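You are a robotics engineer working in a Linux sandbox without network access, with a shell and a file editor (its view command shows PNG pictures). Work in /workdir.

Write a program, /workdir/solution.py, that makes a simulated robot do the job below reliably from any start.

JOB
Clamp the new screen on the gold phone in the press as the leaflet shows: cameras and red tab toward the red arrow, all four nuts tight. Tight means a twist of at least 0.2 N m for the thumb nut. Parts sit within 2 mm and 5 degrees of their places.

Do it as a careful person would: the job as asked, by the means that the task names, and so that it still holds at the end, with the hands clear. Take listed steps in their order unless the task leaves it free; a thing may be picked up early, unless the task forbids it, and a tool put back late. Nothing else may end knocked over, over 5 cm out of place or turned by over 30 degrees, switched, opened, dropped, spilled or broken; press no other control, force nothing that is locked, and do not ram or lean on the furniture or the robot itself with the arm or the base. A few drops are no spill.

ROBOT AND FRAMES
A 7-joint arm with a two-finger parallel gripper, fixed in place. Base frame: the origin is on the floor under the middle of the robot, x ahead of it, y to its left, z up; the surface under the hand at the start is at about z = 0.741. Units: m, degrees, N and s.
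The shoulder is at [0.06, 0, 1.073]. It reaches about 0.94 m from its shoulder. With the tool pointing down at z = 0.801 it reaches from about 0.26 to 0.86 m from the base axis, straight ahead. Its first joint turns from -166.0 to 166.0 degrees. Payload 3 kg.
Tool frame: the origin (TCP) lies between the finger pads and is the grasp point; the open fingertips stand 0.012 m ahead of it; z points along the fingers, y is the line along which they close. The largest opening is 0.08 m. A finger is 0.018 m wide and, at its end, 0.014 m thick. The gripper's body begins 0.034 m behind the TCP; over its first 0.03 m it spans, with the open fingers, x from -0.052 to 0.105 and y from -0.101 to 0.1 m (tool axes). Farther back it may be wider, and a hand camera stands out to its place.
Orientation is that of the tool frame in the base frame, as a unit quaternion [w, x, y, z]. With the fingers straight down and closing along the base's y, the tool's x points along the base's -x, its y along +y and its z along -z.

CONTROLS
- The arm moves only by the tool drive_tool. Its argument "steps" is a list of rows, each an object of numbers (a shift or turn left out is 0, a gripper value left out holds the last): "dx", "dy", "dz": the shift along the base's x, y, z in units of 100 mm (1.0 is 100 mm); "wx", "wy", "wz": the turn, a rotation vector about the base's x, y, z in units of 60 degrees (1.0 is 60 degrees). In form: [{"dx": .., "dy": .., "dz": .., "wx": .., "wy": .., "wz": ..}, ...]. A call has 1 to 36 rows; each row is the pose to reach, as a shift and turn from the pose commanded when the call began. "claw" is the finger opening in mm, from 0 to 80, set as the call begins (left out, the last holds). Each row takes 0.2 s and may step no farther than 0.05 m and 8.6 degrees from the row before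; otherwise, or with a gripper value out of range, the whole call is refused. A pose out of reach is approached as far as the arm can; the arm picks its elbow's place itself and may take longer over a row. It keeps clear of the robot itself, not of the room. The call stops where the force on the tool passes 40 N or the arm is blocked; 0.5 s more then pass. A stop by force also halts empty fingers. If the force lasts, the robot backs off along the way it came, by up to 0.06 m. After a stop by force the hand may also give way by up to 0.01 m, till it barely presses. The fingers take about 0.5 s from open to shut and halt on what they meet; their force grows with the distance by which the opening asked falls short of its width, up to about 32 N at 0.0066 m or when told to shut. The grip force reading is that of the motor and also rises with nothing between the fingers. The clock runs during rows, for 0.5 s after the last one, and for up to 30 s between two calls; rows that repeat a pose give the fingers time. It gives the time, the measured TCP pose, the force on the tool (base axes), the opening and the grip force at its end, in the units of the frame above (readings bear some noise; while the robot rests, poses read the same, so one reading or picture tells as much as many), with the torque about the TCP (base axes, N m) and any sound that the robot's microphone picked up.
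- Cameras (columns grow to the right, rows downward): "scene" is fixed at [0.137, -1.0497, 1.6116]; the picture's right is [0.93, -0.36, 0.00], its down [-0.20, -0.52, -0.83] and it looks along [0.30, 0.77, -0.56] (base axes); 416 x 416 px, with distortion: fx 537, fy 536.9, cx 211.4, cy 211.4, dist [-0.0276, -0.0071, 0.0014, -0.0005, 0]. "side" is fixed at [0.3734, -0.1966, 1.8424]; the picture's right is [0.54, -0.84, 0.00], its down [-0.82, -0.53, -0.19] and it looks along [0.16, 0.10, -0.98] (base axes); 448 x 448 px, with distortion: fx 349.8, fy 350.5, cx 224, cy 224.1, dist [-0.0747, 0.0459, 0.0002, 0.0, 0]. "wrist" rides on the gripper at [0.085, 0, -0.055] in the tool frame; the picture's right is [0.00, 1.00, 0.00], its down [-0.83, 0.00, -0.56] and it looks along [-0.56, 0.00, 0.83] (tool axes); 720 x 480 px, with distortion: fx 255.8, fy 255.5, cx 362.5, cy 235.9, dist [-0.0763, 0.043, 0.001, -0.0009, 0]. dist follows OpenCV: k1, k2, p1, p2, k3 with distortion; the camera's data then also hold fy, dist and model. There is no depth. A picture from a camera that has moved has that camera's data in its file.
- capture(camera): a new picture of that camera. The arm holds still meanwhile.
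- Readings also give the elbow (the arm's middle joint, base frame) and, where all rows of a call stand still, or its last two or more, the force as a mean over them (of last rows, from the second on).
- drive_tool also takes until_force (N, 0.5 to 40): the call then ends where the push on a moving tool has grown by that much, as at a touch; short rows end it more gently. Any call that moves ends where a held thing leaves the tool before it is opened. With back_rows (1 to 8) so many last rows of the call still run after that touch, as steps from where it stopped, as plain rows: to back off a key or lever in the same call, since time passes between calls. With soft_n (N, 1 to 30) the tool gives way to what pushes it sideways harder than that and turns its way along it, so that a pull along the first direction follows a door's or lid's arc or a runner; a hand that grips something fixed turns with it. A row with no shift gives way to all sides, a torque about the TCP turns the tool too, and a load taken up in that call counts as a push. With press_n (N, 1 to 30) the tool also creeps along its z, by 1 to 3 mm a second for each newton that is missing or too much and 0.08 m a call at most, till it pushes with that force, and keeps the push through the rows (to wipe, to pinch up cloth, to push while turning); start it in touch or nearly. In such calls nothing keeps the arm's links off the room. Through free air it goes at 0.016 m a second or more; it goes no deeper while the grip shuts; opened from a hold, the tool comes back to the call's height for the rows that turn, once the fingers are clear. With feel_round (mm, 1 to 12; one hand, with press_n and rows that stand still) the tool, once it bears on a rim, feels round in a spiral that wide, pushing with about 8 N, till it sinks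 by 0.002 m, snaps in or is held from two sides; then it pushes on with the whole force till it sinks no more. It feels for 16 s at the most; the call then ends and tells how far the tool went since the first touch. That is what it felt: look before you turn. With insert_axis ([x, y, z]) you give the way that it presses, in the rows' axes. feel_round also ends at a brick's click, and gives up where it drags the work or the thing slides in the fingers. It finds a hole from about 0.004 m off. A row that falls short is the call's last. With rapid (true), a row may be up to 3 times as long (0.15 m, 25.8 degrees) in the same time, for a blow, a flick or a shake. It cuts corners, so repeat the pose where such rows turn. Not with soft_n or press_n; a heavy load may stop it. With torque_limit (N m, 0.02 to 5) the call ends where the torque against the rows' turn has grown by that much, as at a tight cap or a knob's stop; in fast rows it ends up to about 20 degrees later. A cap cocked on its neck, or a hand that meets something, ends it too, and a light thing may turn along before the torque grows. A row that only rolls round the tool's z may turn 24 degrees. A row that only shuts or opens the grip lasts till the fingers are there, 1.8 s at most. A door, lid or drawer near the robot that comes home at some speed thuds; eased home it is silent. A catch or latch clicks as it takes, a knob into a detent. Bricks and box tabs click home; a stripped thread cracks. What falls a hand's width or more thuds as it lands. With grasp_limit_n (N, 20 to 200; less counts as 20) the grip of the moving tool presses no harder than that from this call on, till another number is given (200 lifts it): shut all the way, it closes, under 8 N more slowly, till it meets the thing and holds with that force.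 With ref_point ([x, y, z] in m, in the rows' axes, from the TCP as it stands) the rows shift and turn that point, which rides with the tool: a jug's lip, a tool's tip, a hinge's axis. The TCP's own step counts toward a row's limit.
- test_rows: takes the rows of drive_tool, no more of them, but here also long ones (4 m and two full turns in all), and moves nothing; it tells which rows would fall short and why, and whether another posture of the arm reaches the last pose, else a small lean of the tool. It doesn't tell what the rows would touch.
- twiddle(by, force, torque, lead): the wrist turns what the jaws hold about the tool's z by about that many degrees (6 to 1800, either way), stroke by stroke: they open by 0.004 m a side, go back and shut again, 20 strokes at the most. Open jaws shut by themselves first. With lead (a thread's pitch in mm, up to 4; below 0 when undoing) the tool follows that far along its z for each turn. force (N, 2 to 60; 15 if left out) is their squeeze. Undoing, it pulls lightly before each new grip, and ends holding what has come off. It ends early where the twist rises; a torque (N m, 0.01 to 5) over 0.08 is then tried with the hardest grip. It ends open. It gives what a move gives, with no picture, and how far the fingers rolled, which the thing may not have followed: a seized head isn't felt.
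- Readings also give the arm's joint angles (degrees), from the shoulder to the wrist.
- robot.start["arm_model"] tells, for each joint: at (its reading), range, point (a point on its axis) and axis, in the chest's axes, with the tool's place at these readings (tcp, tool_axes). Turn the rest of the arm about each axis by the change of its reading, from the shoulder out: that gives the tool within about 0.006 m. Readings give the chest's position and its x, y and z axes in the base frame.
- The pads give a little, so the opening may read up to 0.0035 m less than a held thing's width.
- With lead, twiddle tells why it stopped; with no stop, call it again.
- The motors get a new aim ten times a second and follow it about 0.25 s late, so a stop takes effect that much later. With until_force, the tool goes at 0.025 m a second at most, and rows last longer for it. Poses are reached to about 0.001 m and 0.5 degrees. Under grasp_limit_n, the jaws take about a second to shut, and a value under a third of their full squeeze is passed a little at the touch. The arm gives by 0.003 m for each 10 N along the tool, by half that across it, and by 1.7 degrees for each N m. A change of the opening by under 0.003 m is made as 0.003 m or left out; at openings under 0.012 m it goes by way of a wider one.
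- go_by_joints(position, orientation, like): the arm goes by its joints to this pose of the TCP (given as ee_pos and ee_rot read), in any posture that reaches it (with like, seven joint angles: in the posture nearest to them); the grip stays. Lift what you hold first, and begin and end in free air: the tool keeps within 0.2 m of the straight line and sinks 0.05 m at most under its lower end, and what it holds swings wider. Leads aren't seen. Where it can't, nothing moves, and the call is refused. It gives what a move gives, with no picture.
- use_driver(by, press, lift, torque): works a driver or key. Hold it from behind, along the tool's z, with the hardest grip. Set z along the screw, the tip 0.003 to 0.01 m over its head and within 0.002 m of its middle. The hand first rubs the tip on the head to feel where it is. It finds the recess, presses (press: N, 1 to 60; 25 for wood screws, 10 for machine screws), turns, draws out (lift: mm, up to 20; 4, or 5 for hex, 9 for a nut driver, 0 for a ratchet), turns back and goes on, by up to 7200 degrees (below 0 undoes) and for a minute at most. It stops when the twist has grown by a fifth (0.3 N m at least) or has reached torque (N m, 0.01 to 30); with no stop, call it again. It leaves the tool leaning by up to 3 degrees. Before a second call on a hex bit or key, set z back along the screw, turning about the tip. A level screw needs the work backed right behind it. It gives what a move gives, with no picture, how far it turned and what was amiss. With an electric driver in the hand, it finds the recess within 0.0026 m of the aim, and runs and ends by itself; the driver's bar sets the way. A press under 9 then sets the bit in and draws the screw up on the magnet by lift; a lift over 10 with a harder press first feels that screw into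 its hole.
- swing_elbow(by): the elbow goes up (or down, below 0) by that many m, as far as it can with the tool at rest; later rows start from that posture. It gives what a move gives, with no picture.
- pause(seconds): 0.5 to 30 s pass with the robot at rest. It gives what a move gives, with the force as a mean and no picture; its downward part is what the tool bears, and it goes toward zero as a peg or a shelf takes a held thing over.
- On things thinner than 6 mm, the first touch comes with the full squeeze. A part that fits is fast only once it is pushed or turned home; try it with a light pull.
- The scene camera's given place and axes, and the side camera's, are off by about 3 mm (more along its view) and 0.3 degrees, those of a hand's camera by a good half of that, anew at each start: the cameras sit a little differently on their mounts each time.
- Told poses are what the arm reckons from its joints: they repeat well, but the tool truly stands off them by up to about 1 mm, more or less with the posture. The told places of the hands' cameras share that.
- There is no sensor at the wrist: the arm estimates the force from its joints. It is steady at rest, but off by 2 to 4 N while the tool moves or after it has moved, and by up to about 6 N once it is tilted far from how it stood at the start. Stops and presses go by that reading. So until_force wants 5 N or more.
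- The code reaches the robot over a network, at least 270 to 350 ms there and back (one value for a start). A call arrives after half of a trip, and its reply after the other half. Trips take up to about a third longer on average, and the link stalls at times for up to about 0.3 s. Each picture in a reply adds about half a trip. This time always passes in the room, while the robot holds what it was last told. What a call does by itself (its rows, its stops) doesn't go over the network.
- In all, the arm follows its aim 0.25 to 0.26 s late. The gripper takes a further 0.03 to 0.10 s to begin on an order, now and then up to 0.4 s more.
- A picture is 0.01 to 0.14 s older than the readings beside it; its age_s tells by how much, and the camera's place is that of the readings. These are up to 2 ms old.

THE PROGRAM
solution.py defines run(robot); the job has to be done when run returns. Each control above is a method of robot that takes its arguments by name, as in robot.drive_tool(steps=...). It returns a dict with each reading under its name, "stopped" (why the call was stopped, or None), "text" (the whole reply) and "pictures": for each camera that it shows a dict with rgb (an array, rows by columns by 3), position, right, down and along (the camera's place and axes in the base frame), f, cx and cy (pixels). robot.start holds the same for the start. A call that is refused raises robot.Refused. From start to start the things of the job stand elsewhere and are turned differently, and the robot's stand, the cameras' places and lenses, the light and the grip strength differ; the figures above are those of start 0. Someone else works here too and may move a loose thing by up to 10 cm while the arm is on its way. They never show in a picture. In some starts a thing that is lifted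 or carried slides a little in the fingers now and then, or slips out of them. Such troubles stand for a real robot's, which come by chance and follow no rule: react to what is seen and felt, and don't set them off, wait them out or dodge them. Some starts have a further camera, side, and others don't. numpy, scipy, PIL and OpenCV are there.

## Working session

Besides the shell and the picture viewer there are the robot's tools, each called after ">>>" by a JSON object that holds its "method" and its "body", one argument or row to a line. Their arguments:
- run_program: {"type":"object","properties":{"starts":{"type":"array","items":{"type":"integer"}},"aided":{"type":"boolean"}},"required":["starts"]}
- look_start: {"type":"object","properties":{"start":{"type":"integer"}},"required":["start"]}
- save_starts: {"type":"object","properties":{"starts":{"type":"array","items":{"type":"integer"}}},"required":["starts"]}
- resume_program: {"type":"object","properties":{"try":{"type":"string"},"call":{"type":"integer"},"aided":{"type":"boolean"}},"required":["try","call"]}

Start 0 reads:
time: 0.0
ee_pos: [0.4495, 0.005, 1.0202]
ee_rot: [0.0, 0.0, 1.0, 0.0]
ft_force: [0.0, 0.0, 0.0]
moment: [0.0, 0.0, 0.0]
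opening: 0.08
grip_force: 0.0
joint angles: [0.7, -24.1, 0.0, 151.5, 0.0, 52.5, 0.7]
elbow: [0.0062, -0.001, 1.3951]
chest position: [-0.0001, -0.0, 1.0731]
chest axes: [[1.0, 0.0, 0.0], [0.0, 1.0, 0.0], [0.0, 0.0, 1.0]]
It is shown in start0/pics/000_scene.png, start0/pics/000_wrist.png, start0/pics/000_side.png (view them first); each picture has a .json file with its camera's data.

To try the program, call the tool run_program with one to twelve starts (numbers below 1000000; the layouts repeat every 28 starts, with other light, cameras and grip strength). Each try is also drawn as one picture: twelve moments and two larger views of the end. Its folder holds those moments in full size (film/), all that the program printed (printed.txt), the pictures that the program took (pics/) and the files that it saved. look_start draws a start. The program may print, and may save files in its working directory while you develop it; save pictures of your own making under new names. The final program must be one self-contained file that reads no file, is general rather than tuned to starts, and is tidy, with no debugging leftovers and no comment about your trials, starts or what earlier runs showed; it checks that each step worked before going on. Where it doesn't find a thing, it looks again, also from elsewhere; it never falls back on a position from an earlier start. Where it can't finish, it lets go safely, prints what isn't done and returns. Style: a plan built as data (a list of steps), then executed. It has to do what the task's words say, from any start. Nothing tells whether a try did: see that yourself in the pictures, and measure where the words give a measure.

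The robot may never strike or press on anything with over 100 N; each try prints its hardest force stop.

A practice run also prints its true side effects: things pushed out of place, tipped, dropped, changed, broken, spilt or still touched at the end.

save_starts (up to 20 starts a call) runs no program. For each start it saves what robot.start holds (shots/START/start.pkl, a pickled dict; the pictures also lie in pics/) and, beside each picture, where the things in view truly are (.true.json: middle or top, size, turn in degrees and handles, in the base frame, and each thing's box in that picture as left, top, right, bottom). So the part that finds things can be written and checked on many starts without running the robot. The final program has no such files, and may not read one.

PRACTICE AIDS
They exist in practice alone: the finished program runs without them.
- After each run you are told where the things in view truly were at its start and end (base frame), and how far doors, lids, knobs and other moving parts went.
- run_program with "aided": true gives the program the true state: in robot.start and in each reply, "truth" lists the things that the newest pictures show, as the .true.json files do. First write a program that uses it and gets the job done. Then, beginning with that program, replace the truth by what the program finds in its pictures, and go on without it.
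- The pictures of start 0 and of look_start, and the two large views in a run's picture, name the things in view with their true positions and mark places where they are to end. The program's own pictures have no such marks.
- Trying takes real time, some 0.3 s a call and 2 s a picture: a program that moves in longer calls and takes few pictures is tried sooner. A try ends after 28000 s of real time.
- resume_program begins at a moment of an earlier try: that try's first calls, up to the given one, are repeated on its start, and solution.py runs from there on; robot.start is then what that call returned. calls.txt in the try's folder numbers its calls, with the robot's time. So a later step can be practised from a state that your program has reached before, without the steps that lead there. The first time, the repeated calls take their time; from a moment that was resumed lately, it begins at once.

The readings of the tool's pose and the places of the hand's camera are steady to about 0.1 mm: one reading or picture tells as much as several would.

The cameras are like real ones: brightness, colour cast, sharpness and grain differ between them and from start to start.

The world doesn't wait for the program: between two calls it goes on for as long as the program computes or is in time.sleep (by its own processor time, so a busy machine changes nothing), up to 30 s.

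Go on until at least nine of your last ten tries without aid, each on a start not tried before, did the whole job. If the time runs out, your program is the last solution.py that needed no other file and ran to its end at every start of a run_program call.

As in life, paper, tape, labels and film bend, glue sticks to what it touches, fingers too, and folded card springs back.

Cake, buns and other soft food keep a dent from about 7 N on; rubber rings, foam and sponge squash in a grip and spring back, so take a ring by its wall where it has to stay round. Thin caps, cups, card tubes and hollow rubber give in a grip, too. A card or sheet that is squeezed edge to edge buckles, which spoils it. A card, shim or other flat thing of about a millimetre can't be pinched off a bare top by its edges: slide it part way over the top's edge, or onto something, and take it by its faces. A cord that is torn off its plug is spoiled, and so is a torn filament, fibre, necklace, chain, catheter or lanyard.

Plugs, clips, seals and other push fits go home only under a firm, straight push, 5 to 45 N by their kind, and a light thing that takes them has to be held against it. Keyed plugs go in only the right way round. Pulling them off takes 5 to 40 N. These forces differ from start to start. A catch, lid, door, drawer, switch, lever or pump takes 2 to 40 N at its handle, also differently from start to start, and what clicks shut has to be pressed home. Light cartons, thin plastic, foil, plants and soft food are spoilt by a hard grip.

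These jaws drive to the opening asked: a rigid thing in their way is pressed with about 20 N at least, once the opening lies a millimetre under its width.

```bash
cd /workdir; ls -laR . | head -50; for f in start0/pics/*.json; do echo $f; cat $f; echo; done; nproc; free -g; python3 -V
```

```text
.:
total 16
drwxr-xr-x  4 agent agent 4096 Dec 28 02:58 .
drwxr-xr-x 22 root  root  4096 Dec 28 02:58 ..
drwxr-xr-x  2 agent agent 4096 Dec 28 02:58 pics
drwxr-xr-x  3 agent agent 4096 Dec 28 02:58 start0

./pics:
total 8
drwxr-xr-x 2 agent agent 4096 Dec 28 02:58 .
drwxr-xr-x 4 agent agent 4096 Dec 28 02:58 ..

./start0:
total 12
drwxr-xr-x 3 agent agent 4096 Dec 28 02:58 .
drwxr-xr-x 4 agent agent 4096 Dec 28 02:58 ..
drwxr-xr-x 2 agent agent 4096 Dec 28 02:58 pics

./start0/pics:
total 1044
drwxr-xr-x 2 agent agent   4096 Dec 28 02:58 .
drwxr-xr-x 3 agent agent   4096 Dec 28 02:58 ..
-rw-r--r-- 1 agent agent    278 Jan  1  1970 000_scene.json
-rw-r--r-- 1 agent agent 282884 Jan  1  1970 000_scene.png
-rw-r--r-- 1 agent agent    274 Jan  1  1970 000_side.json
-rw-r--r-- 1 agent agent 330229 Jan  1  1970 000_side.png
-rw-r--r-- 1 agent agent    272 Jan  1  1970 000_wrist.json
-rw-r--r-- 1 agent agent 429719 Jan  1  1970 000_wrist.png
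start0/pics/000_scene.json
{"position": [0.137, -1.0497, 1.6116], "right": [0.9315, -0.3636, 0.0], "down": [-0.2032, -0.5206, -0.8293], "along": [0.3015, 0.7725, -0.5588], "f": 537.0, "cx": 211.4, "cy": 211.4, "fy": 536.9, "dist": [-0.0276, -0.0071, 0.0014, -0.0005, 0], "model": "radial", "age_s": 0.091}
start0/pics/000_side.json
{"position": [0.3734, -0.1966, 1.8424], "right": [0.5432, -0.8396, 0.0], "down": [-0.8243, -0.5332, -0.1901], "along": [0.1596, 0.1033, -0.9818], "f": 349.8, "cx": 224.0, "cy": 224.1, "fy": 350.5, "dist": [-0.0747, 0.0459, 0.0002, 0.0, 0], "model": "radial", "age_s": 0.077}
start0/pics/000_wrist.json
{"position": [0.3651, 0.0054, 1.0755], "right": [-0.0006, 1.0, 0.0007], "down": [0.8262, 0.0001, 0.5633], "along": [0.5633, 0.0009, -0.8262], "f": 255.8, "cx": 362.5, "cy": 235.9, "fy": 255.5, "dist": [-0.0763, 0.043, 0.001, -0.0009, 0], "model": "radial", "age_s": 0.104}
2
               total        used        free      shared  buff/cache   available
Mem:               3           0           3           0           0           3
Swap:              0           0           0
Python 3.13.15
```

View /workdir/start0/pics/000_scene.png

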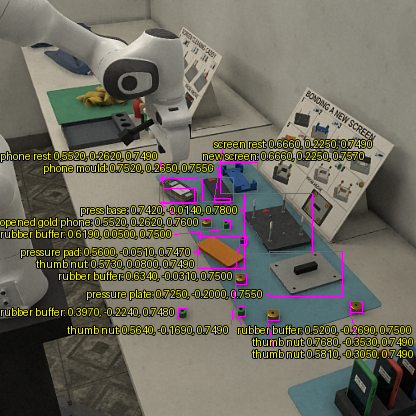

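View /workdir/start0/pics/000_wrist.png

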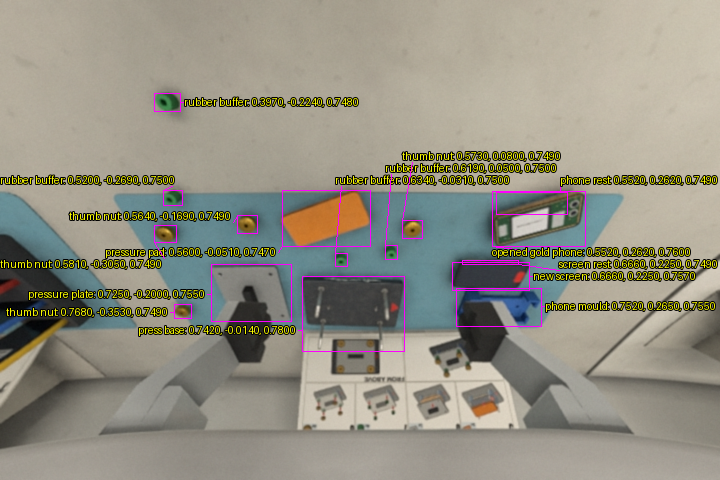

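View /workdir/start0/pics/000_side.png

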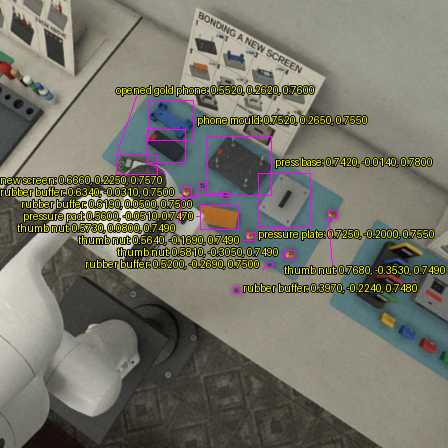

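>>> {"method": "save_starts", "body": {
  "starts": [0,1,2,3,4,5,6,7,8,9,10,11,12,13]
}}

```text
shots/0: start.pkl, pics/000_scene.true.json, pics/000_wrist.true.json, pics/000_side.true.json
shots/1: start.pkl, pics/000_scene.true.json, pics/000_wrist.true.json, pics/000_side.true.json
shots/2: start.pkl, pics/000_scene.true.json, pics/000_wrist.true.json, pics/000_side.true.json
shots/3: start.pkl, pics/000_scene.true.json, pics/000_wrist.true.json, pics/000_side.true.json
shots/4: start.pkl, pics/000_scene.true.json, pics/000_wrist.true.json, pics/000_side.true.json
shots/5: start.pkl, pics/000_scene.true.json, pics/000_wrist.true.json, pics/000_side.true.json
shots/6: start.pkl, pics/000_scene.true.json, pics/000_wrist.true.json, pics/000_side.true.json
shots/7: start.pkl, pics/000_scene.true.json, pics/000_wrist.true.json, pics/000_side.true.json
shots/8: start.pkl, pics/000_scene.true.json, pics/000_wrist.true.json, pics/000_side.true.json
shots/9: start.pkl, pics/000_scene.true.json, pics/000_wrist.true.json, pics/000_side.true.json
shots/10: start.pkl, pics/000_scene.true.json, pics/000_wrist.true.json, pics/000_side.true.json
shots/11: start.pkl, pics/000_scene.true.json, pics/000_wrist.true.json, pics/000_side.true.json
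shots/12: start.pkl, pics/000_scene.true.json, pics/000_wrist.true.json, pics/000_side.true.json
shots/13: start.pkl, pics/000_scene.true.json, pics/000_wrist.true.json, pics/000_side.true.json
```

>>> {"method": "look_start", "body": {
  "start": 1
}}

```text
time: 0.0
ee_pos: [0.3558, 0.3306, 1.0306]
ee_rot: [0.0, 0.001, 1.0, 0.001]
ft_force: [0.0, 0.0, 0.0]
moment: [0.0, 0.0, 0.0]
opening: 0.0799
grip_force: 0.0
joint angles: [56.9, -15.2, -8.5, 141.6, -2.7, 53.4, 50.4]
elbow: [0.0679, -0.01, 1.3989]
chest position: [0.0001, 0.0, 1.073]
chest axes: [[1.0, 0.0, 0.0], [0.0, 1.0, 0.0], [0.0, 0.0, 1.0]]
pictures: runs/002_start1/pics/000_scene.png, runs/002_start1/pics/000_wrist.png, runs/002_start1/pics/000_side.png
```

```bash
cd /workdir; ls shots/0 shots/0/pics; cat shots/0/pics/000_wrist.true.json; echo; python3 -c "
import pickle
d=pickle.load(open('shots/0/start.pkl','rb'))
for k,v in d.items():
    if k!='pictures': print(k, v)
for k,v in d['pictures'].items():
    print(k,{a:(b if a!='rgb' else b.shape) for a,b in v.items()})
"; ls shots/*/pics | grep -c side.png; pip list 2>/dev/null
```

```text
shots/0:
pics
start.pkl

shots/0/pics:
000_scene.json
000_scene.png
000_scene.true.json
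000_side.json
000_side.png
000_side.true.json
000_wrist.json
000_wrist.png
000_wrist.true.json
{"time_s": 0.0, "things": [{"name": "press base", "centre": [0.742, -0.014, 0.78], "size": [0.18, 0.124, 0.077], "yaw": -93.0, "tilt": 0, "foot_top_z": [0.742, 0.819], "box": [302, 276, 404, 351]}, {"name": "phone mould", "centre": [0.752, 0.265, 0.755], "size": [0.136, 0.069, 0.026], "yaw": -93.0, "tilt": 0, "foot_top_z": [0.742, 0.768], "box": [456, 288, 541, 326]}, {"name": "opened gold phone", "centre": [0.552, 0.262, 0.76], "size": [0.124, 0.058, 0.008], "yaw": -71.0, "tilt": 0, "foot_top_z": [0.756, 0.764], "box": [492, 191, 585, 246]}, {"name": "new screen", "centre": [0.666, 0.225, 0.757], "size": [0.124, 0.058, 0.003], "yaw": -93.0, "tilt": 0, "foot_top_z": [0.756, 0.759], "box": [452, 262, 529, 290]}, {"name": "pressure pad", "centre": [0.56, -0.051, 0.747], "size": [0.123, 0.057, 0.01], "yaw": -69.0, "tilt": 0, "foot_top_z": [0.742, 0.752], "box": [282, 190, 370, 246]}, {"name": "pressure plate", "centre": [0.725, -0.2, 0.755], "size": [0.144, 0.116, 0.026], "yaw": 1.0, "tilt": 0, "foot_top_z": [0.742, 0.768], "box": [211, 264, 291, 321]}, {"name": "rubber buffer", "centre": [0.634, -0.031, 0.75], "size": [0.018, 0.017, 0.016], "yaw": 86.0, "tilt": 0, "foot_top_z": [0.742, 0.758], "box": [335, 253, 347, 266]}, {"name": "rubber buffer", "centre": [0.619, 0.05, 0.75], "size": [0.018, 0.017, 0.016], "yaw": -163.0, "tilt": 0, "foot_top_z": [0.742, 0.758], "box": [385, 245, 397, 259]}, {"name": "rubber buffer", "centre": [0.52, -0.269, 0.75], "size": [0.018, 0.017, 0.016], "yaw": 167.0, "tilt": 0, "foot_top_z": [0.742, 0.758], "box": [163, 190, 182, 205]}, {"name": "rubber buffer", "centre": [0.397, -0.224, 0.748], "size": [0.018, 0.017, 0.016], "yaw": -139.0, "tilt": 0,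 "foot_top_z": [0.74, 0.756], "box": [154, 93, 180, 111]}, {"name": "thumb nut", "centre": [0.573, 0.08, 0.749], "size": [0.027, 0.026, 0.015], "yaw": 130.0, "tilt": 0, "foot_top_z": [0.742, 0.757], "box": [402, 220, 422, 238]}, {"name": "thumb nut", "centre": [0.768, -0.353, 0.749], "size": [0.027, 0.026, 0.015], "yaw": -104.0, "tilt": 0, "foot_top_z": [0.742, 0.757], "box": [174, 304, 191, 318]}, {"name": "thumb nut", "centre": [0.564, -0.169, 0.749], "size": [0.027, 0.026, 0.015], "yaw": 6.0, "tilt": 0, "foot_top_z": [0.742, 0.757], "box": [237, 215, 257, 233]}, {"name": "thumb nut", "centre": [0.581, -0.305, 0.749], "size": [0.027, 0.026, 0.015], "yaw": -137.0, "tilt": 0, "foot_top_z": [0.742, 0.757], "box": [154, 225, 176, 242]}, {"name": "phone rest", "centre": [0.552, 0.262, 0.749], "size": [0.1, 0.044, 0.014], "yaw": -71.0, "tilt": 0, "foot_top_z": [0.742, 0.756], "box": [496, 192, 567, 214]}, {"name": "screen rest", "centre": [0.666, 0.225, 0.749], "size": [0.1, 0.044, 0.014], "yaw": -93.0, "tilt": 0, "foot_top_z": [0.742, 0.756], "box": [462, 260, 518, 264]}]}
stopped None
text time: 0.0
ee_pos: [0.4495, 0.005, 1.0202]
ee_rot: [0.0, 0.0, 1.0, 0.0]
ft_force: [0.0, 0.0, 0.0]
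moment: [0.0, 0.0, 0.0]
opening: 0.08
grip_force: 0.0
joint angles: [0.7, -24.1, 0.0, 151.5, 0.0, 52.5, 0.7]
elbow: [0.0062, -0.001, 1.3951]
chest position: [-0.0001, -0.0, 1.0731]
chest axes: [[1.0, 0.0, 0.0], [0.0, 1.0, 0.0], [0.0, 0.0, 1.0]]
time 0.0
ee_pos [0.4495, 0.005, 1.0202]
ee_rot [0.0, 0.0, 1.0, 0.0]
ft_force [0.0, 0.0, 0.0]
moment [0.0, 0.0, 0.0]
opening 0.08
grip_force 0.0
joint angles [0.7, -24.1, 0.0, 151.5, 0.0, 52.5, 0.7]
elbow [0.0062, -0.001, 1.3951]
chest position [-0.0001, -0.0, 1.0731]
chest axes [[1.0, 0.0, 0.0], [0.0, 1.0, 0.0], [0.0, 0.0, 1.0]]
arm_model {'at': [0.71, -24.1, 0.05, 151.54, 0.02, 52.52, 0.72], 'range': [[-164.0, 164.0], [-99.0, 99.0], [-164.0, 164.0], [6.0, 174.0], [-164.0, 164.0], [-33.0, 179.0], [-209.0, 119.0]], 'point': [[0.06, 0.0, 0.0], [0.06, 0.0, 0.0], [-0.069, -0.0016, 0.2885], [0.0063, -0.0006, 0.3221], [0.3613, 0.004, 0.1542], [0.3613, 0.004, 0.1542], [0.4494, 0.0052, 0.0473]], 'axis': [[0.0, 0.0, 1.0], [-0.0124, 0.9999, 0.0], [-0.4083, -0.0051, 0.9129], [-0.0132, 0.9999, -0.0004], [0.7939, 0.0102, -0.6079], [-0.013, 0.9999, -0.0001], [0.0007, -0.0001, -1.0]], 'slides': [False, False, False, False, False, False, False], 'tcp': [0.4495, 0.0051, -0.0527], 'tool_axes': [[-1.0, -0.0004, -0.0007], [-0.0004, 1.0, -0.0001], [0.0007, -0.0001, -1.0]]}
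scene {'position': array([ 0.137 , -1.0497,  1.6116]), 'right': array([ 0.9315, -0.3636,  0.    ]), 'down': array([-0.2032, -0.5206, -0.8293]), 'along': array([ 0.3015,  0.7725, -0.5588]), 'f': 537.0, 'cx': 211.4, 'cy': 211.4, 'fy': 536.9, 'dist': array([-0.0276, -0.0071,  0.0014, -0.0005,  0.    ]), 'model': 'radial', 'age_s': 0.091, 'rgb': (416, 416, 3)}
wrist {'position': array([0.3651, 0.0054, 1.0755]), 'right': array([-6.e-04,  1.e+00,  7.e-04]), 'down': array([8.262e-01, 1.000e-04, 5.633e-01]), 'along': array([ 0.5633,  0.0009, -0.8262]), 'f': 255.8, 'cx': 362.5, 'cy': 235.9, 'fy': 255.5, 'dist': array([-0.0763,  0.043 ,  0.001 , -0.0009,  0.    ]), 'model': 'radial', 'age_s': 0.104, 'rgb': (480, 720, 3)}
side {'position': array([ 0.3734, -0.1966,  1.8424]), 'right': array([ 0.5432, -0.8396,  0.    ]), 'down': array([-0.8243, -0.5332, -0.1901]), 'along': array([ 0.1596,  0.1033, -0.9818]), 'f': 349.8, 'cx': 224.0, 'cy': 224.1, 'fy': 350.5, 'dist': array([-0.0747,  0.0459,  0.0002,  0.    ,  0.    ]), 'model': 'radial', 'age_s': 0.077, 'rgb': (448, 448, 3)}
14
```

>>> {"method": "save_starts", "body": {
  "starts": [14,15,16,17,18,19,20,21,22,23,24,25,26,27]
}}

```text
shots/14: start.pkl, pics/000_scene.true.json, pics/000_wrist.true.json, pics/000_side.true.json
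shots/15: start.pkl, pics/000_scene.true.json, pics/000_wrist.true.json, pics/000_side.true.json
shots/16: start.pkl, pics/000_scene.true.json, pics/000_wrist.true.json, pics/000_side.true.json
shots/17: start.pkl, pics/000_scene.true.json, pics/000_wrist.true.json, pics/000_side.true.json
shots/18: start.pkl, pics/000_scene.true.json, pics/000_wrist.true.json, pics/000_side.true.json
shots/19: start.pkl, pics/000_scene.true.json, pics/000_wrist.true.json, pics/000_side.true.json
shots/20: start.pkl, pics/000_scene.true.json, pics/000_wrist.true.json, pics/000_side.true.json
shots/21: start.pkl, pics/000_scene.true.json, pics/000_wrist.true.json, pics/000_side.true.json
shots/22: start.pkl, pics/000_scene.true.json, pics/000_wrist.true.json, pics/000_side.true.json
shots/23: start.pkl, pics/000_scene.true.json, pics/000_wrist.true.json, pics/000_side.true.json
shots/24: start.pkl, pics/000_scene.true.json, pics/000_wrist.true.json, pics/000_side.true.json
shots/25: start.pkl, pics/000_scene.true.json, pics/000_wrist.true.json, pics/000_side.true.json
shots/26: start.pkl, pics/000_scene.true.json, pics/000_wrist.true.json, pics/000_side.true.json
shots/27: start.pkl, pics/000_scene.true.json, pics/000_wrist.true.json, pics/000_side.true.json
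```

```bash
cd /workdir; mkdir -p dev view; cat > dev/summ.py <<'E'
import pickle, json, glob, numpy as np, cv2
for s in range(28):
    d=pickle.load(open(f'shots/{s}/start.pkl','rb'))
    th={}
    best=[]
    for c in d['pictures']:
        t=json.load(open(f'shots/{s}/pics/000_{c}.true.json'))['things']
        if len(t)>len(best): best=t
    print(s, d['ee_pos'], d['ee_rot'], list(d['pictures']), {c:v['rgb'].shape[:2] for c,v in d['pictures'].items()}, 'chest',d['chest position'], 'wf',d['pictures']['wrist']['f'])
    for t in best:
        print('    ',t['name'],t['centre'],t['size'],t['yaw'],t['tilt'],t['foot_top_z'])
E
python3 dev/summ.py > view/summ.txt; head -70 view/summ.txt; grep -E '^[0-9]' view/summ.txt; grep 'press base' view/summ.txt; cut -d'[' -f1 view/summ.txt | grep '^ ' | sort | uniq -c
```

```text
0 [0.4495, 0.005, 1.0202] [0.0, 0.0, 1.0, 0.0] ['scene', 'wrist', 'side'] {'scene': (416, 416), 'wrist': (480, 720), 'side': (448, 448)} chest [-0.0001, -0.0, 1.0731] wf 255.8
     press base [0.742, -0.014, 0.78] [0.18, 0.124, 0.077] -93.0 0 [0.742, 0.819]
     phone mould [0.752, 0.265, 0.755] [0.136, 0.069, 0.026] -93.0 0 [0.742, 0.768]
     opened gold phone [0.552, 0.262, 0.76] [0.124, 0.058, 0.008] -71.0 0 [0.756, 0.764]
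     new screen [0.666, 0.225, 0.757] [0.124, 0.058, 0.003] -93.0 0 [0.756, 0.759]
     pressure pad [0.56, -0.051, 0.747] [0.123, 0.057, 0.01] -69.0 0 [0.742, 0.752]
     pressure plate [0.725, -0.2, 0.755] [0.144, 0.116, 0.026] 1.0 0 [0.742, 0.768]
     rubber buffer [0.634, -0.031, 0.75] [0.018, 0.017, 0.016] 86.0 0 [0.742, 0.758]
     rubber buffer [0.619, 0.05, 0.75] [0.018, 0.017, 0.016] -163.0 0 [0.742, 0.758]
     rubber buffer [0.52, -0.269, 0.75] [0.018, 0.017, 0.016] 167.0 0 [0.742, 0.758]
     rubber buffer [0.397, -0.224, 0.748] [0.018, 0.017, 0.016] -139.0 0 [0.74, 0.756]
     thumb nut [0.573, 0.08, 0.749] [0.027, 0.026, 0.015] 130.0 0 [0.742, 0.757]
     thumb nut [0.768, -0.353, 0.749] [0.027, 0.026, 0.015] -104.0 0 [0.742, 0.757]
     thumb nut [0.564, -0.169, 0.749] [0.027, 0.026, 0.015] 6.0 0 [0.742, 0.757]
     thumb nut [0.581, -0.305, 0.749] [0.027, 0.026, 0.015] -137.0 0 [0.742, 0.757]
     phone rest [0.552, 0.262, 0.749] [0.1, 0.044, 0.014] -71.0 0 [0.742, 0.756]
     screen rest [0.666, 0.225, 0.749] [0.1, 0.044, 0.014] -93.0 0 [0.742, 0.756]
1 [0.3558, 0.3306, 1.0306] [0.0, 0.001, 1.0, 0.001] ['scene', 'wrist', 'side'] {'scene': (416, 416), 'wrist': (480, 720), 'side': (448, 448)} chest [0.0001, 0.0, 1.073] wf 255.8
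     press base [0.66, 0.084, 0.78] [0.18, 0.124, 0.077] -82.0 0 [0.742, 0.819]
     phone mould [0.734, 0.387, 0.755] [0.136, 0.069, 0.026] 84.0 0 [0.742, 0.768]
     opened gold phone [0.462, 0.23, 0.76] [0.124, 0.058, 0.008] -59.0 2 [0.753, 0.766]
     new screen [0.633, 0.346, 0.757] [0.124, 0.058, 0.003] -78.0 0 [0.756, 0.759]
     pressure pad [0.528, -0.124, 0.747] [0.123, 0.057, 0.01] -62.0 0 [0.742, 0.752]
     pressure plate [0.711, -0.141, 0.755] [0.144, 0.116, 0.026] -96.0 0 [0.742, 0.768]
     rubber buffer [0.487, 0.088, 0.75] [0.018, 0.017, 0.016] 161.0 0 [0.742, 0.758]
     rubber buffer [0.537, 0.059, 0.75] [0.018, 0.017, 0.016] 76.0 0 [0.742, 0.758]
     rubber buffer [0.579, 0.219, 0.75] [0.018, 0.017, 0.016] 98.0 0 [0.742, 0.758]
     rubber buffer [0.491, -0.03, 0.75] [0.018, 0.017, 0.016] 94.0 0 [0.742, 0.758]
     thumb nut [0.371, 0.067, 0.747] [0.027, 0.026, 0.015] -37.0 0 [0.74, 0.755]
     thumb nut [0.464, 0.04, 0.749] [0.027, 0.026, 0.015] -32.0 11 [0.738, 0.76]
     thumb nut [0.517, -0.251, 0.749] [0.027, 0.026, 0.015] -176.0 0 [0.742, 0.757]
     thumb nut [0.383, -0.006, 0.747] [0.027, 0.026, 0.015] -51.0 0 [0.74, 0.755]
     phone rest [0.462, 0.231, 0.749] [0.1, 0.044, 0.014] -58.0 2 [0.74, 0.758]
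     screen rest [0.633, 0.346, 0.749] [0.1, 0.044, 0.014] -78.0 0 [0.742, 0.756]
2 [0.3685, -0.3016, 1.0151] [0.001, 0.001, 1.0, 0.001] ['scene', 'wrist', 'side'] {'scene': (416, 416), 'wrist': (480, 720), 'side': (448, 448)} chest [-0.0, -0.0, 1.0728] wf 255.8
     press base [0.753, 0.027, 0.78] [0.18, 0.124, 0.077] -88.0 0 [0.742, 0.819]
     phone mould [0.807, 0.244, 0.755] [0.136, 0.069, 0.026] -76.0 0 [0.742, 0.768]
     opened gold phone [0.597, 0.239, 0.76] [0.124, 0.058, 0.008] -54.0 0 [0.756, 0.764]
     new screen [0.713, 0.243, 0.757] [0.124, 0.058, 0.003] -90.0 0 [0.756, 0.759]
     pressure pad [0.51, -0.284, 0.745] [0.123, 0.057, 0.01] -75.0 0 [0.74, 0.75]
     pressure plate [0.773, -0.331, 0.755] [0.144, 0.116, 0.026] -165.0 0 [0.742, 0.768]
     rubber buffer [0.556, 0.073, 0.748] [0.018, 0.017, 0.016] 36.0 0 [0.74, 0.756]
     rubber buffer [0.614, -0.068, 0.75] [0.018, 0.017, 0.016] 128.0 0 [0.742, 0.758]
     rubber buffer [0.707, -0.216, 0.75] [0.018, 0.017, 0.016] 102.0 0 [0.742, 0.758]
     rubber buffer [0.708, -0.15, 0.75] [0.018, 0.017, 0.016] -5.0 0 [0.742, 0.758]
     thumb nut [0.649, -0.314, 0.749] [0.027, 0.026, 0.015] -155.0 0 [0.742, 0.757]
     thumb nut [0.802, -0.176, 0.749] [0.027, 0.026, 0.015] 52.0 0 [0.742, 0.757]
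     thumb nut [0.628, 0.012, 0.749] [0.027, 0.026, 0.015] 175.0 0 [0.742, 0.757]
     thumb nut [0.563, -0.024, 0.749] [0.027, 0.026, 0.015] 77.0 10 [0.739, 0.759]
3 [0.4683, 0.281, 1.0266] [0.0, 0.0, 1.0, 0.0] ['scene', 'wrist', 'side'] {'scene': (416, 416), 'wrist': (480, 720), 'side': (448, 448)} chest [0.0001, 0.0002, 1.0731] wf 255.8
     press base [0.673, 0.065, 0.78] [0.18, 0.124, 0.077] -90.0 0 [0.742, 0.819]
     phone mould [0.717, 0.28, 0.755] [0.136, 0.069, 0.026] -92.0 0 [0.742, 0.768]
     opened gold phone [0.48, 0.291, 0.76] [0.124, 0.058, 0.008] -115.0 0 [0.756, 0.764]
     new screen [0.595, 0.274, 0.757] [0.124, 0.058, 0.003] -90.0 0 [0.756, 0.759]
     pressure pad [0.587, -0.195, 0.747] [0.123, 0.057, 0.01] -67.0 0 [0.742, 0.752]
     pressure plate [0.716, -0.171, 0.755] [0.144, 0.116, 0.026] -89.0 0 [0.742, 0.768]
     rubber buffer [0.766, 0.069, 0.75] [0.018, 0.017, 0.016] 55.0 0 [0.742, 0.758]
     rubber buffer [0.569, 0.037, 0.75] [0.018, 0.017, 0.016] 1.0 0 [0.742, 0.758]
     rubber buffer [0.454, -0.08, 0.748] [0.018, 0.017, 0.016] -113.0 0 [0.74, 0.756]
     rubber buffer [0.486, 0.17, 0.75] [0.018, 0.017, 0.016] 66.0 0 [0.742, 0.758]
     thumb nut [0.418, -0.203, 0.747] [0.027, 0.026, 0.015] -42.0 0 [0.74, 0.755]
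     thumb nut [0.504, 0.004, 0.749] [0.027, 0.026, 0.015] -173.0 0 [0.742, 0.757]
     thumb nut [0.567, 0.135, 0.749] [0.027, 0.026, 0.015] 162.0 0 [0.742, 0.757]
     thumb nut [0.597, -0.07, 0.749] [0.027, 0.026, 0.015] -168.0 0 [0.742, 0.757]
     phone rest [0.48, 0.291, 0.749] [0.1, 0.044, 0.014] -115.0 0 [0.742, 0.756]
     screen rest [0.595, 0.274, 0.749] [0.1, 0.044, 0.014] -90.0 0 [0.742, 0.756]
4 [0.4288, -0.1604, 1.1008] [0.0, 0.0, 1.0, 0.0] ['scene', 'wrist', 'side'] {'scene': (416, 416), 'wrist': (480, 720), 'side': (448, 448)} chest [-0.0, 0.0001, 1.0729] wf 255.8
     press base [0.694, 0.161, 0.78] [0.18, 0.124, 0.077] 102.0 0 [0.742, 0.819]
     phone mould [0.767, 0.405, 0.755] [0.136, 0.069, 0.026] 72.0 0 [0.742, 0.768]
     opened gold phone [0.482, 0.348, 0.758] [0.124, 0.058, 0.008] -73.0 0 [0.754, 0.762]
0 [0.4495, 0.005, 1.0202] [0.0, 0.0, 1.0, 0.0] ['scene', 'wrist', 'side'] {'scene': (416, 416), 'wrist': (480, 720), 'side': (448, 448)} chest [-0.0001, -0.0, 1.0731] wf 255.8
1 [0.3558, 0.3306, 1.0306] [0.0, 0.001, 1.0, 0.001] ['scene', 'wrist', 'side'] {'scene': (416, 416), 'wrist': (480, 720), 'side': (448, 448)} chest [0.0001, 0.0, 1.073] wf 255.8
2 [0.3685, -0.3016, 1.0151] [0.001, 0.001, 1.0, 0.001] ['scene', 'wrist', 'side'] {'scene': (416, 416), 'wrist': (480, 720), 'side': (448, 448)} chest [-0.0, -0.0, 1.0728] wf 255.8
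3 [0.4683, 0.281, 1.0266] [0.0, 0.0, 1.0, 0.0] ['scene', 'wrist', 'side'] {'scene': (416, 416), 'wrist': (480, 720), 'side': (448, 448)} chest [0.0001, 0.0002, 1.0731] wf 255.8
4 [0.4288, -0.1604, 1.1008] [0.0, 0.0, 1.0, 0.0] ['scene', 'wrist', 'side'] {'scene': (416, 416), 'wrist': (480, 720), 'side': (448, 448)} chest [-0.0, 0.0001, 1.0729] wf 255.8
5 [0.4073, -0.2639, 1.0735] [0.001, 0.0, 1.0, -0.001] ['scene', 'wrist', 'side'] {'scene': (416, 416), 'wrist': (480, 720), 'side': (448, 448)} chest [-0.0, -0.0001, 1.073] wf 255.8
6 [0.3396, 0.3464, 1.0827] [0.0, -0.001, 1.0, 0.0] ['scene', 'wrist', 'side'] {'scene': (416, 416), 'wrist': (480, 720), 'side': (448, 448)} chest [-0.0001, 0.0, 1.0731] wf 255.8
7 [0.4459, -0.1859, 1.0288] [0.0, 0.0, 1.0, 0.0] ['scene', 'wrist', 'side'] {'scene': (416, 416), 'wrist': (480, 720), 'side': (448, 448)} chest [-0.0, 0.0001, 1.073] wf 255.8
8 [0.4526, -0.1751, 1.0421] [0.0, 0.0, 1.0, 0.0] ['scene', 'wrist', 'side'] {'scene': (416, 416), 'wrist': (480, 720), 'side': (448, 448)} chest [-0.0001, 0.0001, 1.073] wf 255.8
9 [0.2995, -0.3204, 1.045] [0.0, 0.0, 1.0, 0.0] ['scene', 'wrist', 'side'] {'scene': (416, 416), 'wrist': (480, 720), 'side': (448, 448)} chest [-0.0002, -0.0001, 1.0729] wf 255.8
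10 [0.5126, 0.0148, 1.0291] [0.0, 0.0, 1.0, 0.0] ['scene', 'wrist', 'side'] {'scene': (416, 416), 'wrist': (480, 720), 'side': (448, 448)} chest [-0.0001, -0.0, 1.073] wf 255.8
11 [0.1845, 0.3541, 1.0976] [0.0, 0.0, 1.0, 0.0] ['scene', 'wrist', 'side'] {'scene': (416, 416), 'wrist': (480, 720), 'side': (448, 448)} chest [0.0002, 0.0, 1.0731] wf 255.8
12 [0.1586, 0.4921, 1.0213] [0.0, 0.0, 1.0, 0.0] ['scene', 'wrist', 'side'] {'scene': (416, 416), 'wrist': (480, 720), 'side': (448, 448)} chest [-0.0002, 0.0001, 1.073] wf 255.8
13 [0.4125, 0.0711, 1.1026] [-0.001, 0.001, 1.0, 0.0] ['scene', 'wrist', 'side'] {'scene': (416, 416), 'wrist': (480, 720), 'side': (448, 448)} chest [-0.0, 0.0001, 1.0729] wf 255.8
14 [0.3183, 0.4375, 1.0111] [0.001, -0.002, 1.0, 0.001] ['scene', 'wrist', 'side'] {'scene': (416, 416), 'wrist': (480, 720), 'side': (448, 448)} chest [-0.0001, 0.0, 1.0729] wf 255.8
15 [0.1361, 0.3965, 1.0405] [0.0, 0.0, 1.0, 0.0] ['scene', 'wrist', 'side'] {'scene': (416, 416), 'wrist': (480, 720), 'side': (448, 448)} chest [0.0002, 0.0001, 1.073] wf 255.8
16 [0.0522, 0.4193, 1.0701] [0.0, 0.0, 1.0, -0.001] ['scene', 'wrist', 'side'] {'scene': (416, 416), 'wrist': (480, 720), 'side': (448, 448)} chest [0.0001, -0.0, 1.0731] wf 255.8
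17 [0.4526, -0.0901, 1.022] [0.0, 0.0, 1.0, 0.0] ['scene', 'wrist', 'side'] {'scene': (416, 416), 'wrist': (480, 720), 'side': (448, 448)} chest [0.0, -0.0, 1.073] wf 255.8
18 [0.3887, 0.1489, 0.9963] [0.0, 0.0, 1.0, 0.0] ['scene', 'wrist', 'side'] {'scene': (416, 416), 'wrist': (480, 720), 'side': (448, 448)} chest [-0.0, -0.0001, 1.073] wf 255.8
19 [0.2748, 0.3577, 1.0205] [0.0, 0.0, 1.0, 0.0] ['scene', 'wrist', 'side'] {'scene': (416, 416), 'wrist': (480, 720), 'side': (448, 448)} chest [0.0002, -0.0, 1.0729] wf 255.8
20 [0.0238, 0.4389, 1.0726] [0.0, -0.001, 1.0, 0.0] ['scene', 'wrist', 'side'] {'scene': (416, 416), 'wrist': (480, 720), 'side': (448, 448)} chest [0.0, -0.0001, 1.073] wf 255.8
21 [0.3621, 0.3231, 1.04] [0.002, 0.0, 1.0, 0.001] ['scene', 'wrist', 'side'] {'scene': (416, 416), 'wrist': (480, 720), 'side': (448, 448)} chest [0.0, 0.0, 1.0729] wf 255.8
22 [0.471, 0.1113, 0.9987] [0.0, 0.0, 1.0, 0.0] ['scene', 'wrist', 'side'] {'scene': (416, 416), 'wrist': (480, 720), 'side': (448, 448)} chest [0.0002, -0.0001, 1.073] wf 255.8
23 [0.4902, 0.0342, 1.0271] [0.0, 0.0, 1.0, 0.0] ['scene', 'wrist', 'side'] {'scene': (416, 416), 'wrist': (480, 720), 'side': (448, 448)} chest [0.0001, -0.0, 1.0729] wf 255.8
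24 [0.4756, 0.0963, 1.0504] [0.0, 0.0, 1.0, 0.0] ['scene', 'wrist', 'side'] {'scene': (416, 416), 'wrist': (480, 720), 'side': (448, 448)} chest [0.0001, 0.0002, 1.0729] wf 255.8
25 [0.3865, 0.4052, 1.0372] [0.0, 0.0, 1.0, 0.0] ['scene', 'wrist', 'side'] {'scene': (416, 416), 'wrist': (480, 720), 'side': (448, 448)} chest [-0.0001, -0.0, 1.0731] wf 255.8
26 [0.485, -0.0144, 1.0308] [0.0, 0.0, 1.0, 0.0] ['scene', 'wrist', 'side'] {'scene': (416, 416), 'wrist': (480, 720), 'side': (448, 448)} chest [0.0001, -0.0001, 1.0729] wf 255.8
27 [0.3351, 0.448, 1.09] [0.001, -0.002, 1.0, -0.001] ['scene', 'wrist', 'side'] {'scene': (416, 416), 'wrist': (480, 720), 'side': (448, 448)} chest [0.0, 0.0001, 1.0729] wf 255.8
     press base [0.742, -0.014, 0.78] [0.18, 0.124, 0.077] -93.0 0 [0.742, 0.819]
     press base [0.66, 0.084, 0.78] [0.18, 0.124, 0.077] -82.0 0 [0.742, 0.819]
     press base [0.753, 0.027, 0.78] [0.18, 0.124, 0.077] -88.0 0 [0.742, 0.819]
     press base [0.673, 0.065, 0.78] [0.18, 0.124, 0.077] -90.0 0 [0.742, 0.819]
     press base [0.694, 0.161, 0.78] [0.18, 0.124, 0.077] 102.0 0 [0.742, 0.819]
     press base [0.669, 0.111, 0.78] [0.18, 0.124, 0.077] 180.0 0 [0.742, 0.819]
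     press base [0.588, 0.566, 0.78] [0.18, 0.124, 0.077] -46.0 0 [0.742, 0.819]
     press base [0.69, 0.224, 0.78] [0.18, 0.124, 0.077] 149.0 0 [0.742, 0.819]
     press base [0.699, 0.187, 0.78] [0.18, 0.124, 0.077] 139.0 0 [0.742, 0.819]
     press base [0.689, -0.058, 0.78] [0.18, 0.124, 0.077] 0.0 0 [0.742, 0.819]
     press base [0.723, 0.165, 0.78] [0.18, 0.124, 0.077] -90.0 0 [0.742, 0.819]
     press base [0.535, 0.589, 0.78] [0.18, 0.124, 0.077] -43.0 0 [0.742, 0.819]
     press base [0.504, 0.556, 0.78] [0.18, 0.124, 0.077] -6.0 0 [0.742, 0.819]
     press base [0.691, 0.085, 0.78] [0.18, 0.124, 0.077] 173.0 0 [0.742, 0.819]
     press base [0.502, 0.632, 0.78] [0.18, 0.124, 0.077] -49.0 0 [0.742, 0.819]
     press base [0.504, 0.598, 0.78] [0.18, 0.124, 0.077] -45.0 0 [0.742, 0.819]
     press base [0.596, 0.583, 0.78] [0.18, 0.124, 0.077] -35.0 0 [0.742, 0.819]
     press base [0.539, -0.409, 0.78] [0.18, 0.124, 0.077] 45.0 0 [0.742, 0.819]
     press base [0.696, 0.042, 0.78] [0.18, 0.124, 0.077] 3.0 0 [0.742, 0.819]
     press base [0.649, 0.081, 0.78] [0.18, 0.124, 0.077] -90.0 0 [0.742, 0.819]
     press base [0.441, 0.654, 0.78] [0.18, 0.124, 0.077] -44.0 0 [0.742, 0.819]
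     press base [0.708, 0.136, 0.78] [0.18, 0.124, 0.077] -83.0 0 [0.742, 0.819]
     press base [0.665, 0.109, 0.78] [0.18, 0.124, 0.077] -163.0 0 [0.742, 0.819]
     press base [0.732, 0.036, 0.78] [0.18, 0.124, 0.077] -62.0 0 [0.742, 0.819]
     press base [0.658, 0.119, 0.78] [0.18, 0.124, 0.077] -4.0 0 [0.742, 0.819]
     press base [0.669, 0.136, 0.78] [0.18, 0.124, 0.077] -103.0 0 [0.742, 0.819]
     press base [0.746, 0.198, 0.78] [0.18, 0.124, 0.077] -82.0 0 [0.742, 0.819]
     press base [0.754, 0.113, 0.78] [0.18, 0.124, 0.077] -82.0 0 [0.742, 0.819]
      5      green phone 
     28      new screen 
     28      opened gold phone 
     28      phone mould 
     14      phone rest 
     28      press base 
     28      pressure pad 
     28      pressure plate 
      3      red phone 
    112      rubber buffer 
     13      screen rest 
    112      thumb nut 
```

```bash
cd /workdir; python3 -c "
import cv2,numpy as np
for k in range(4):
    ims=[cv2.imread(f'shots/{s}/pics/000_wrist.png') for s in range(k*7,k*7+7)]
    ims=[cv2.resize(i,(720,480)) for i in ims]+[np.zeros((480,720,3),np.uint8)]
    cv2.imwrite(f'view/w{k}.png',np.vstack([np.hstack(ims[i:i+2]) for i in (0,2,4,6)]))
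im=cv2.imread('shots/0/pics/000_scene.png')
cv2.imwrite('view/a.png',cv2.resize(im[70:350,150:416],None,fx=4,fy=4,interpolation=cv2.INTER_CUBIC))
"
```

```text
(no output)
```

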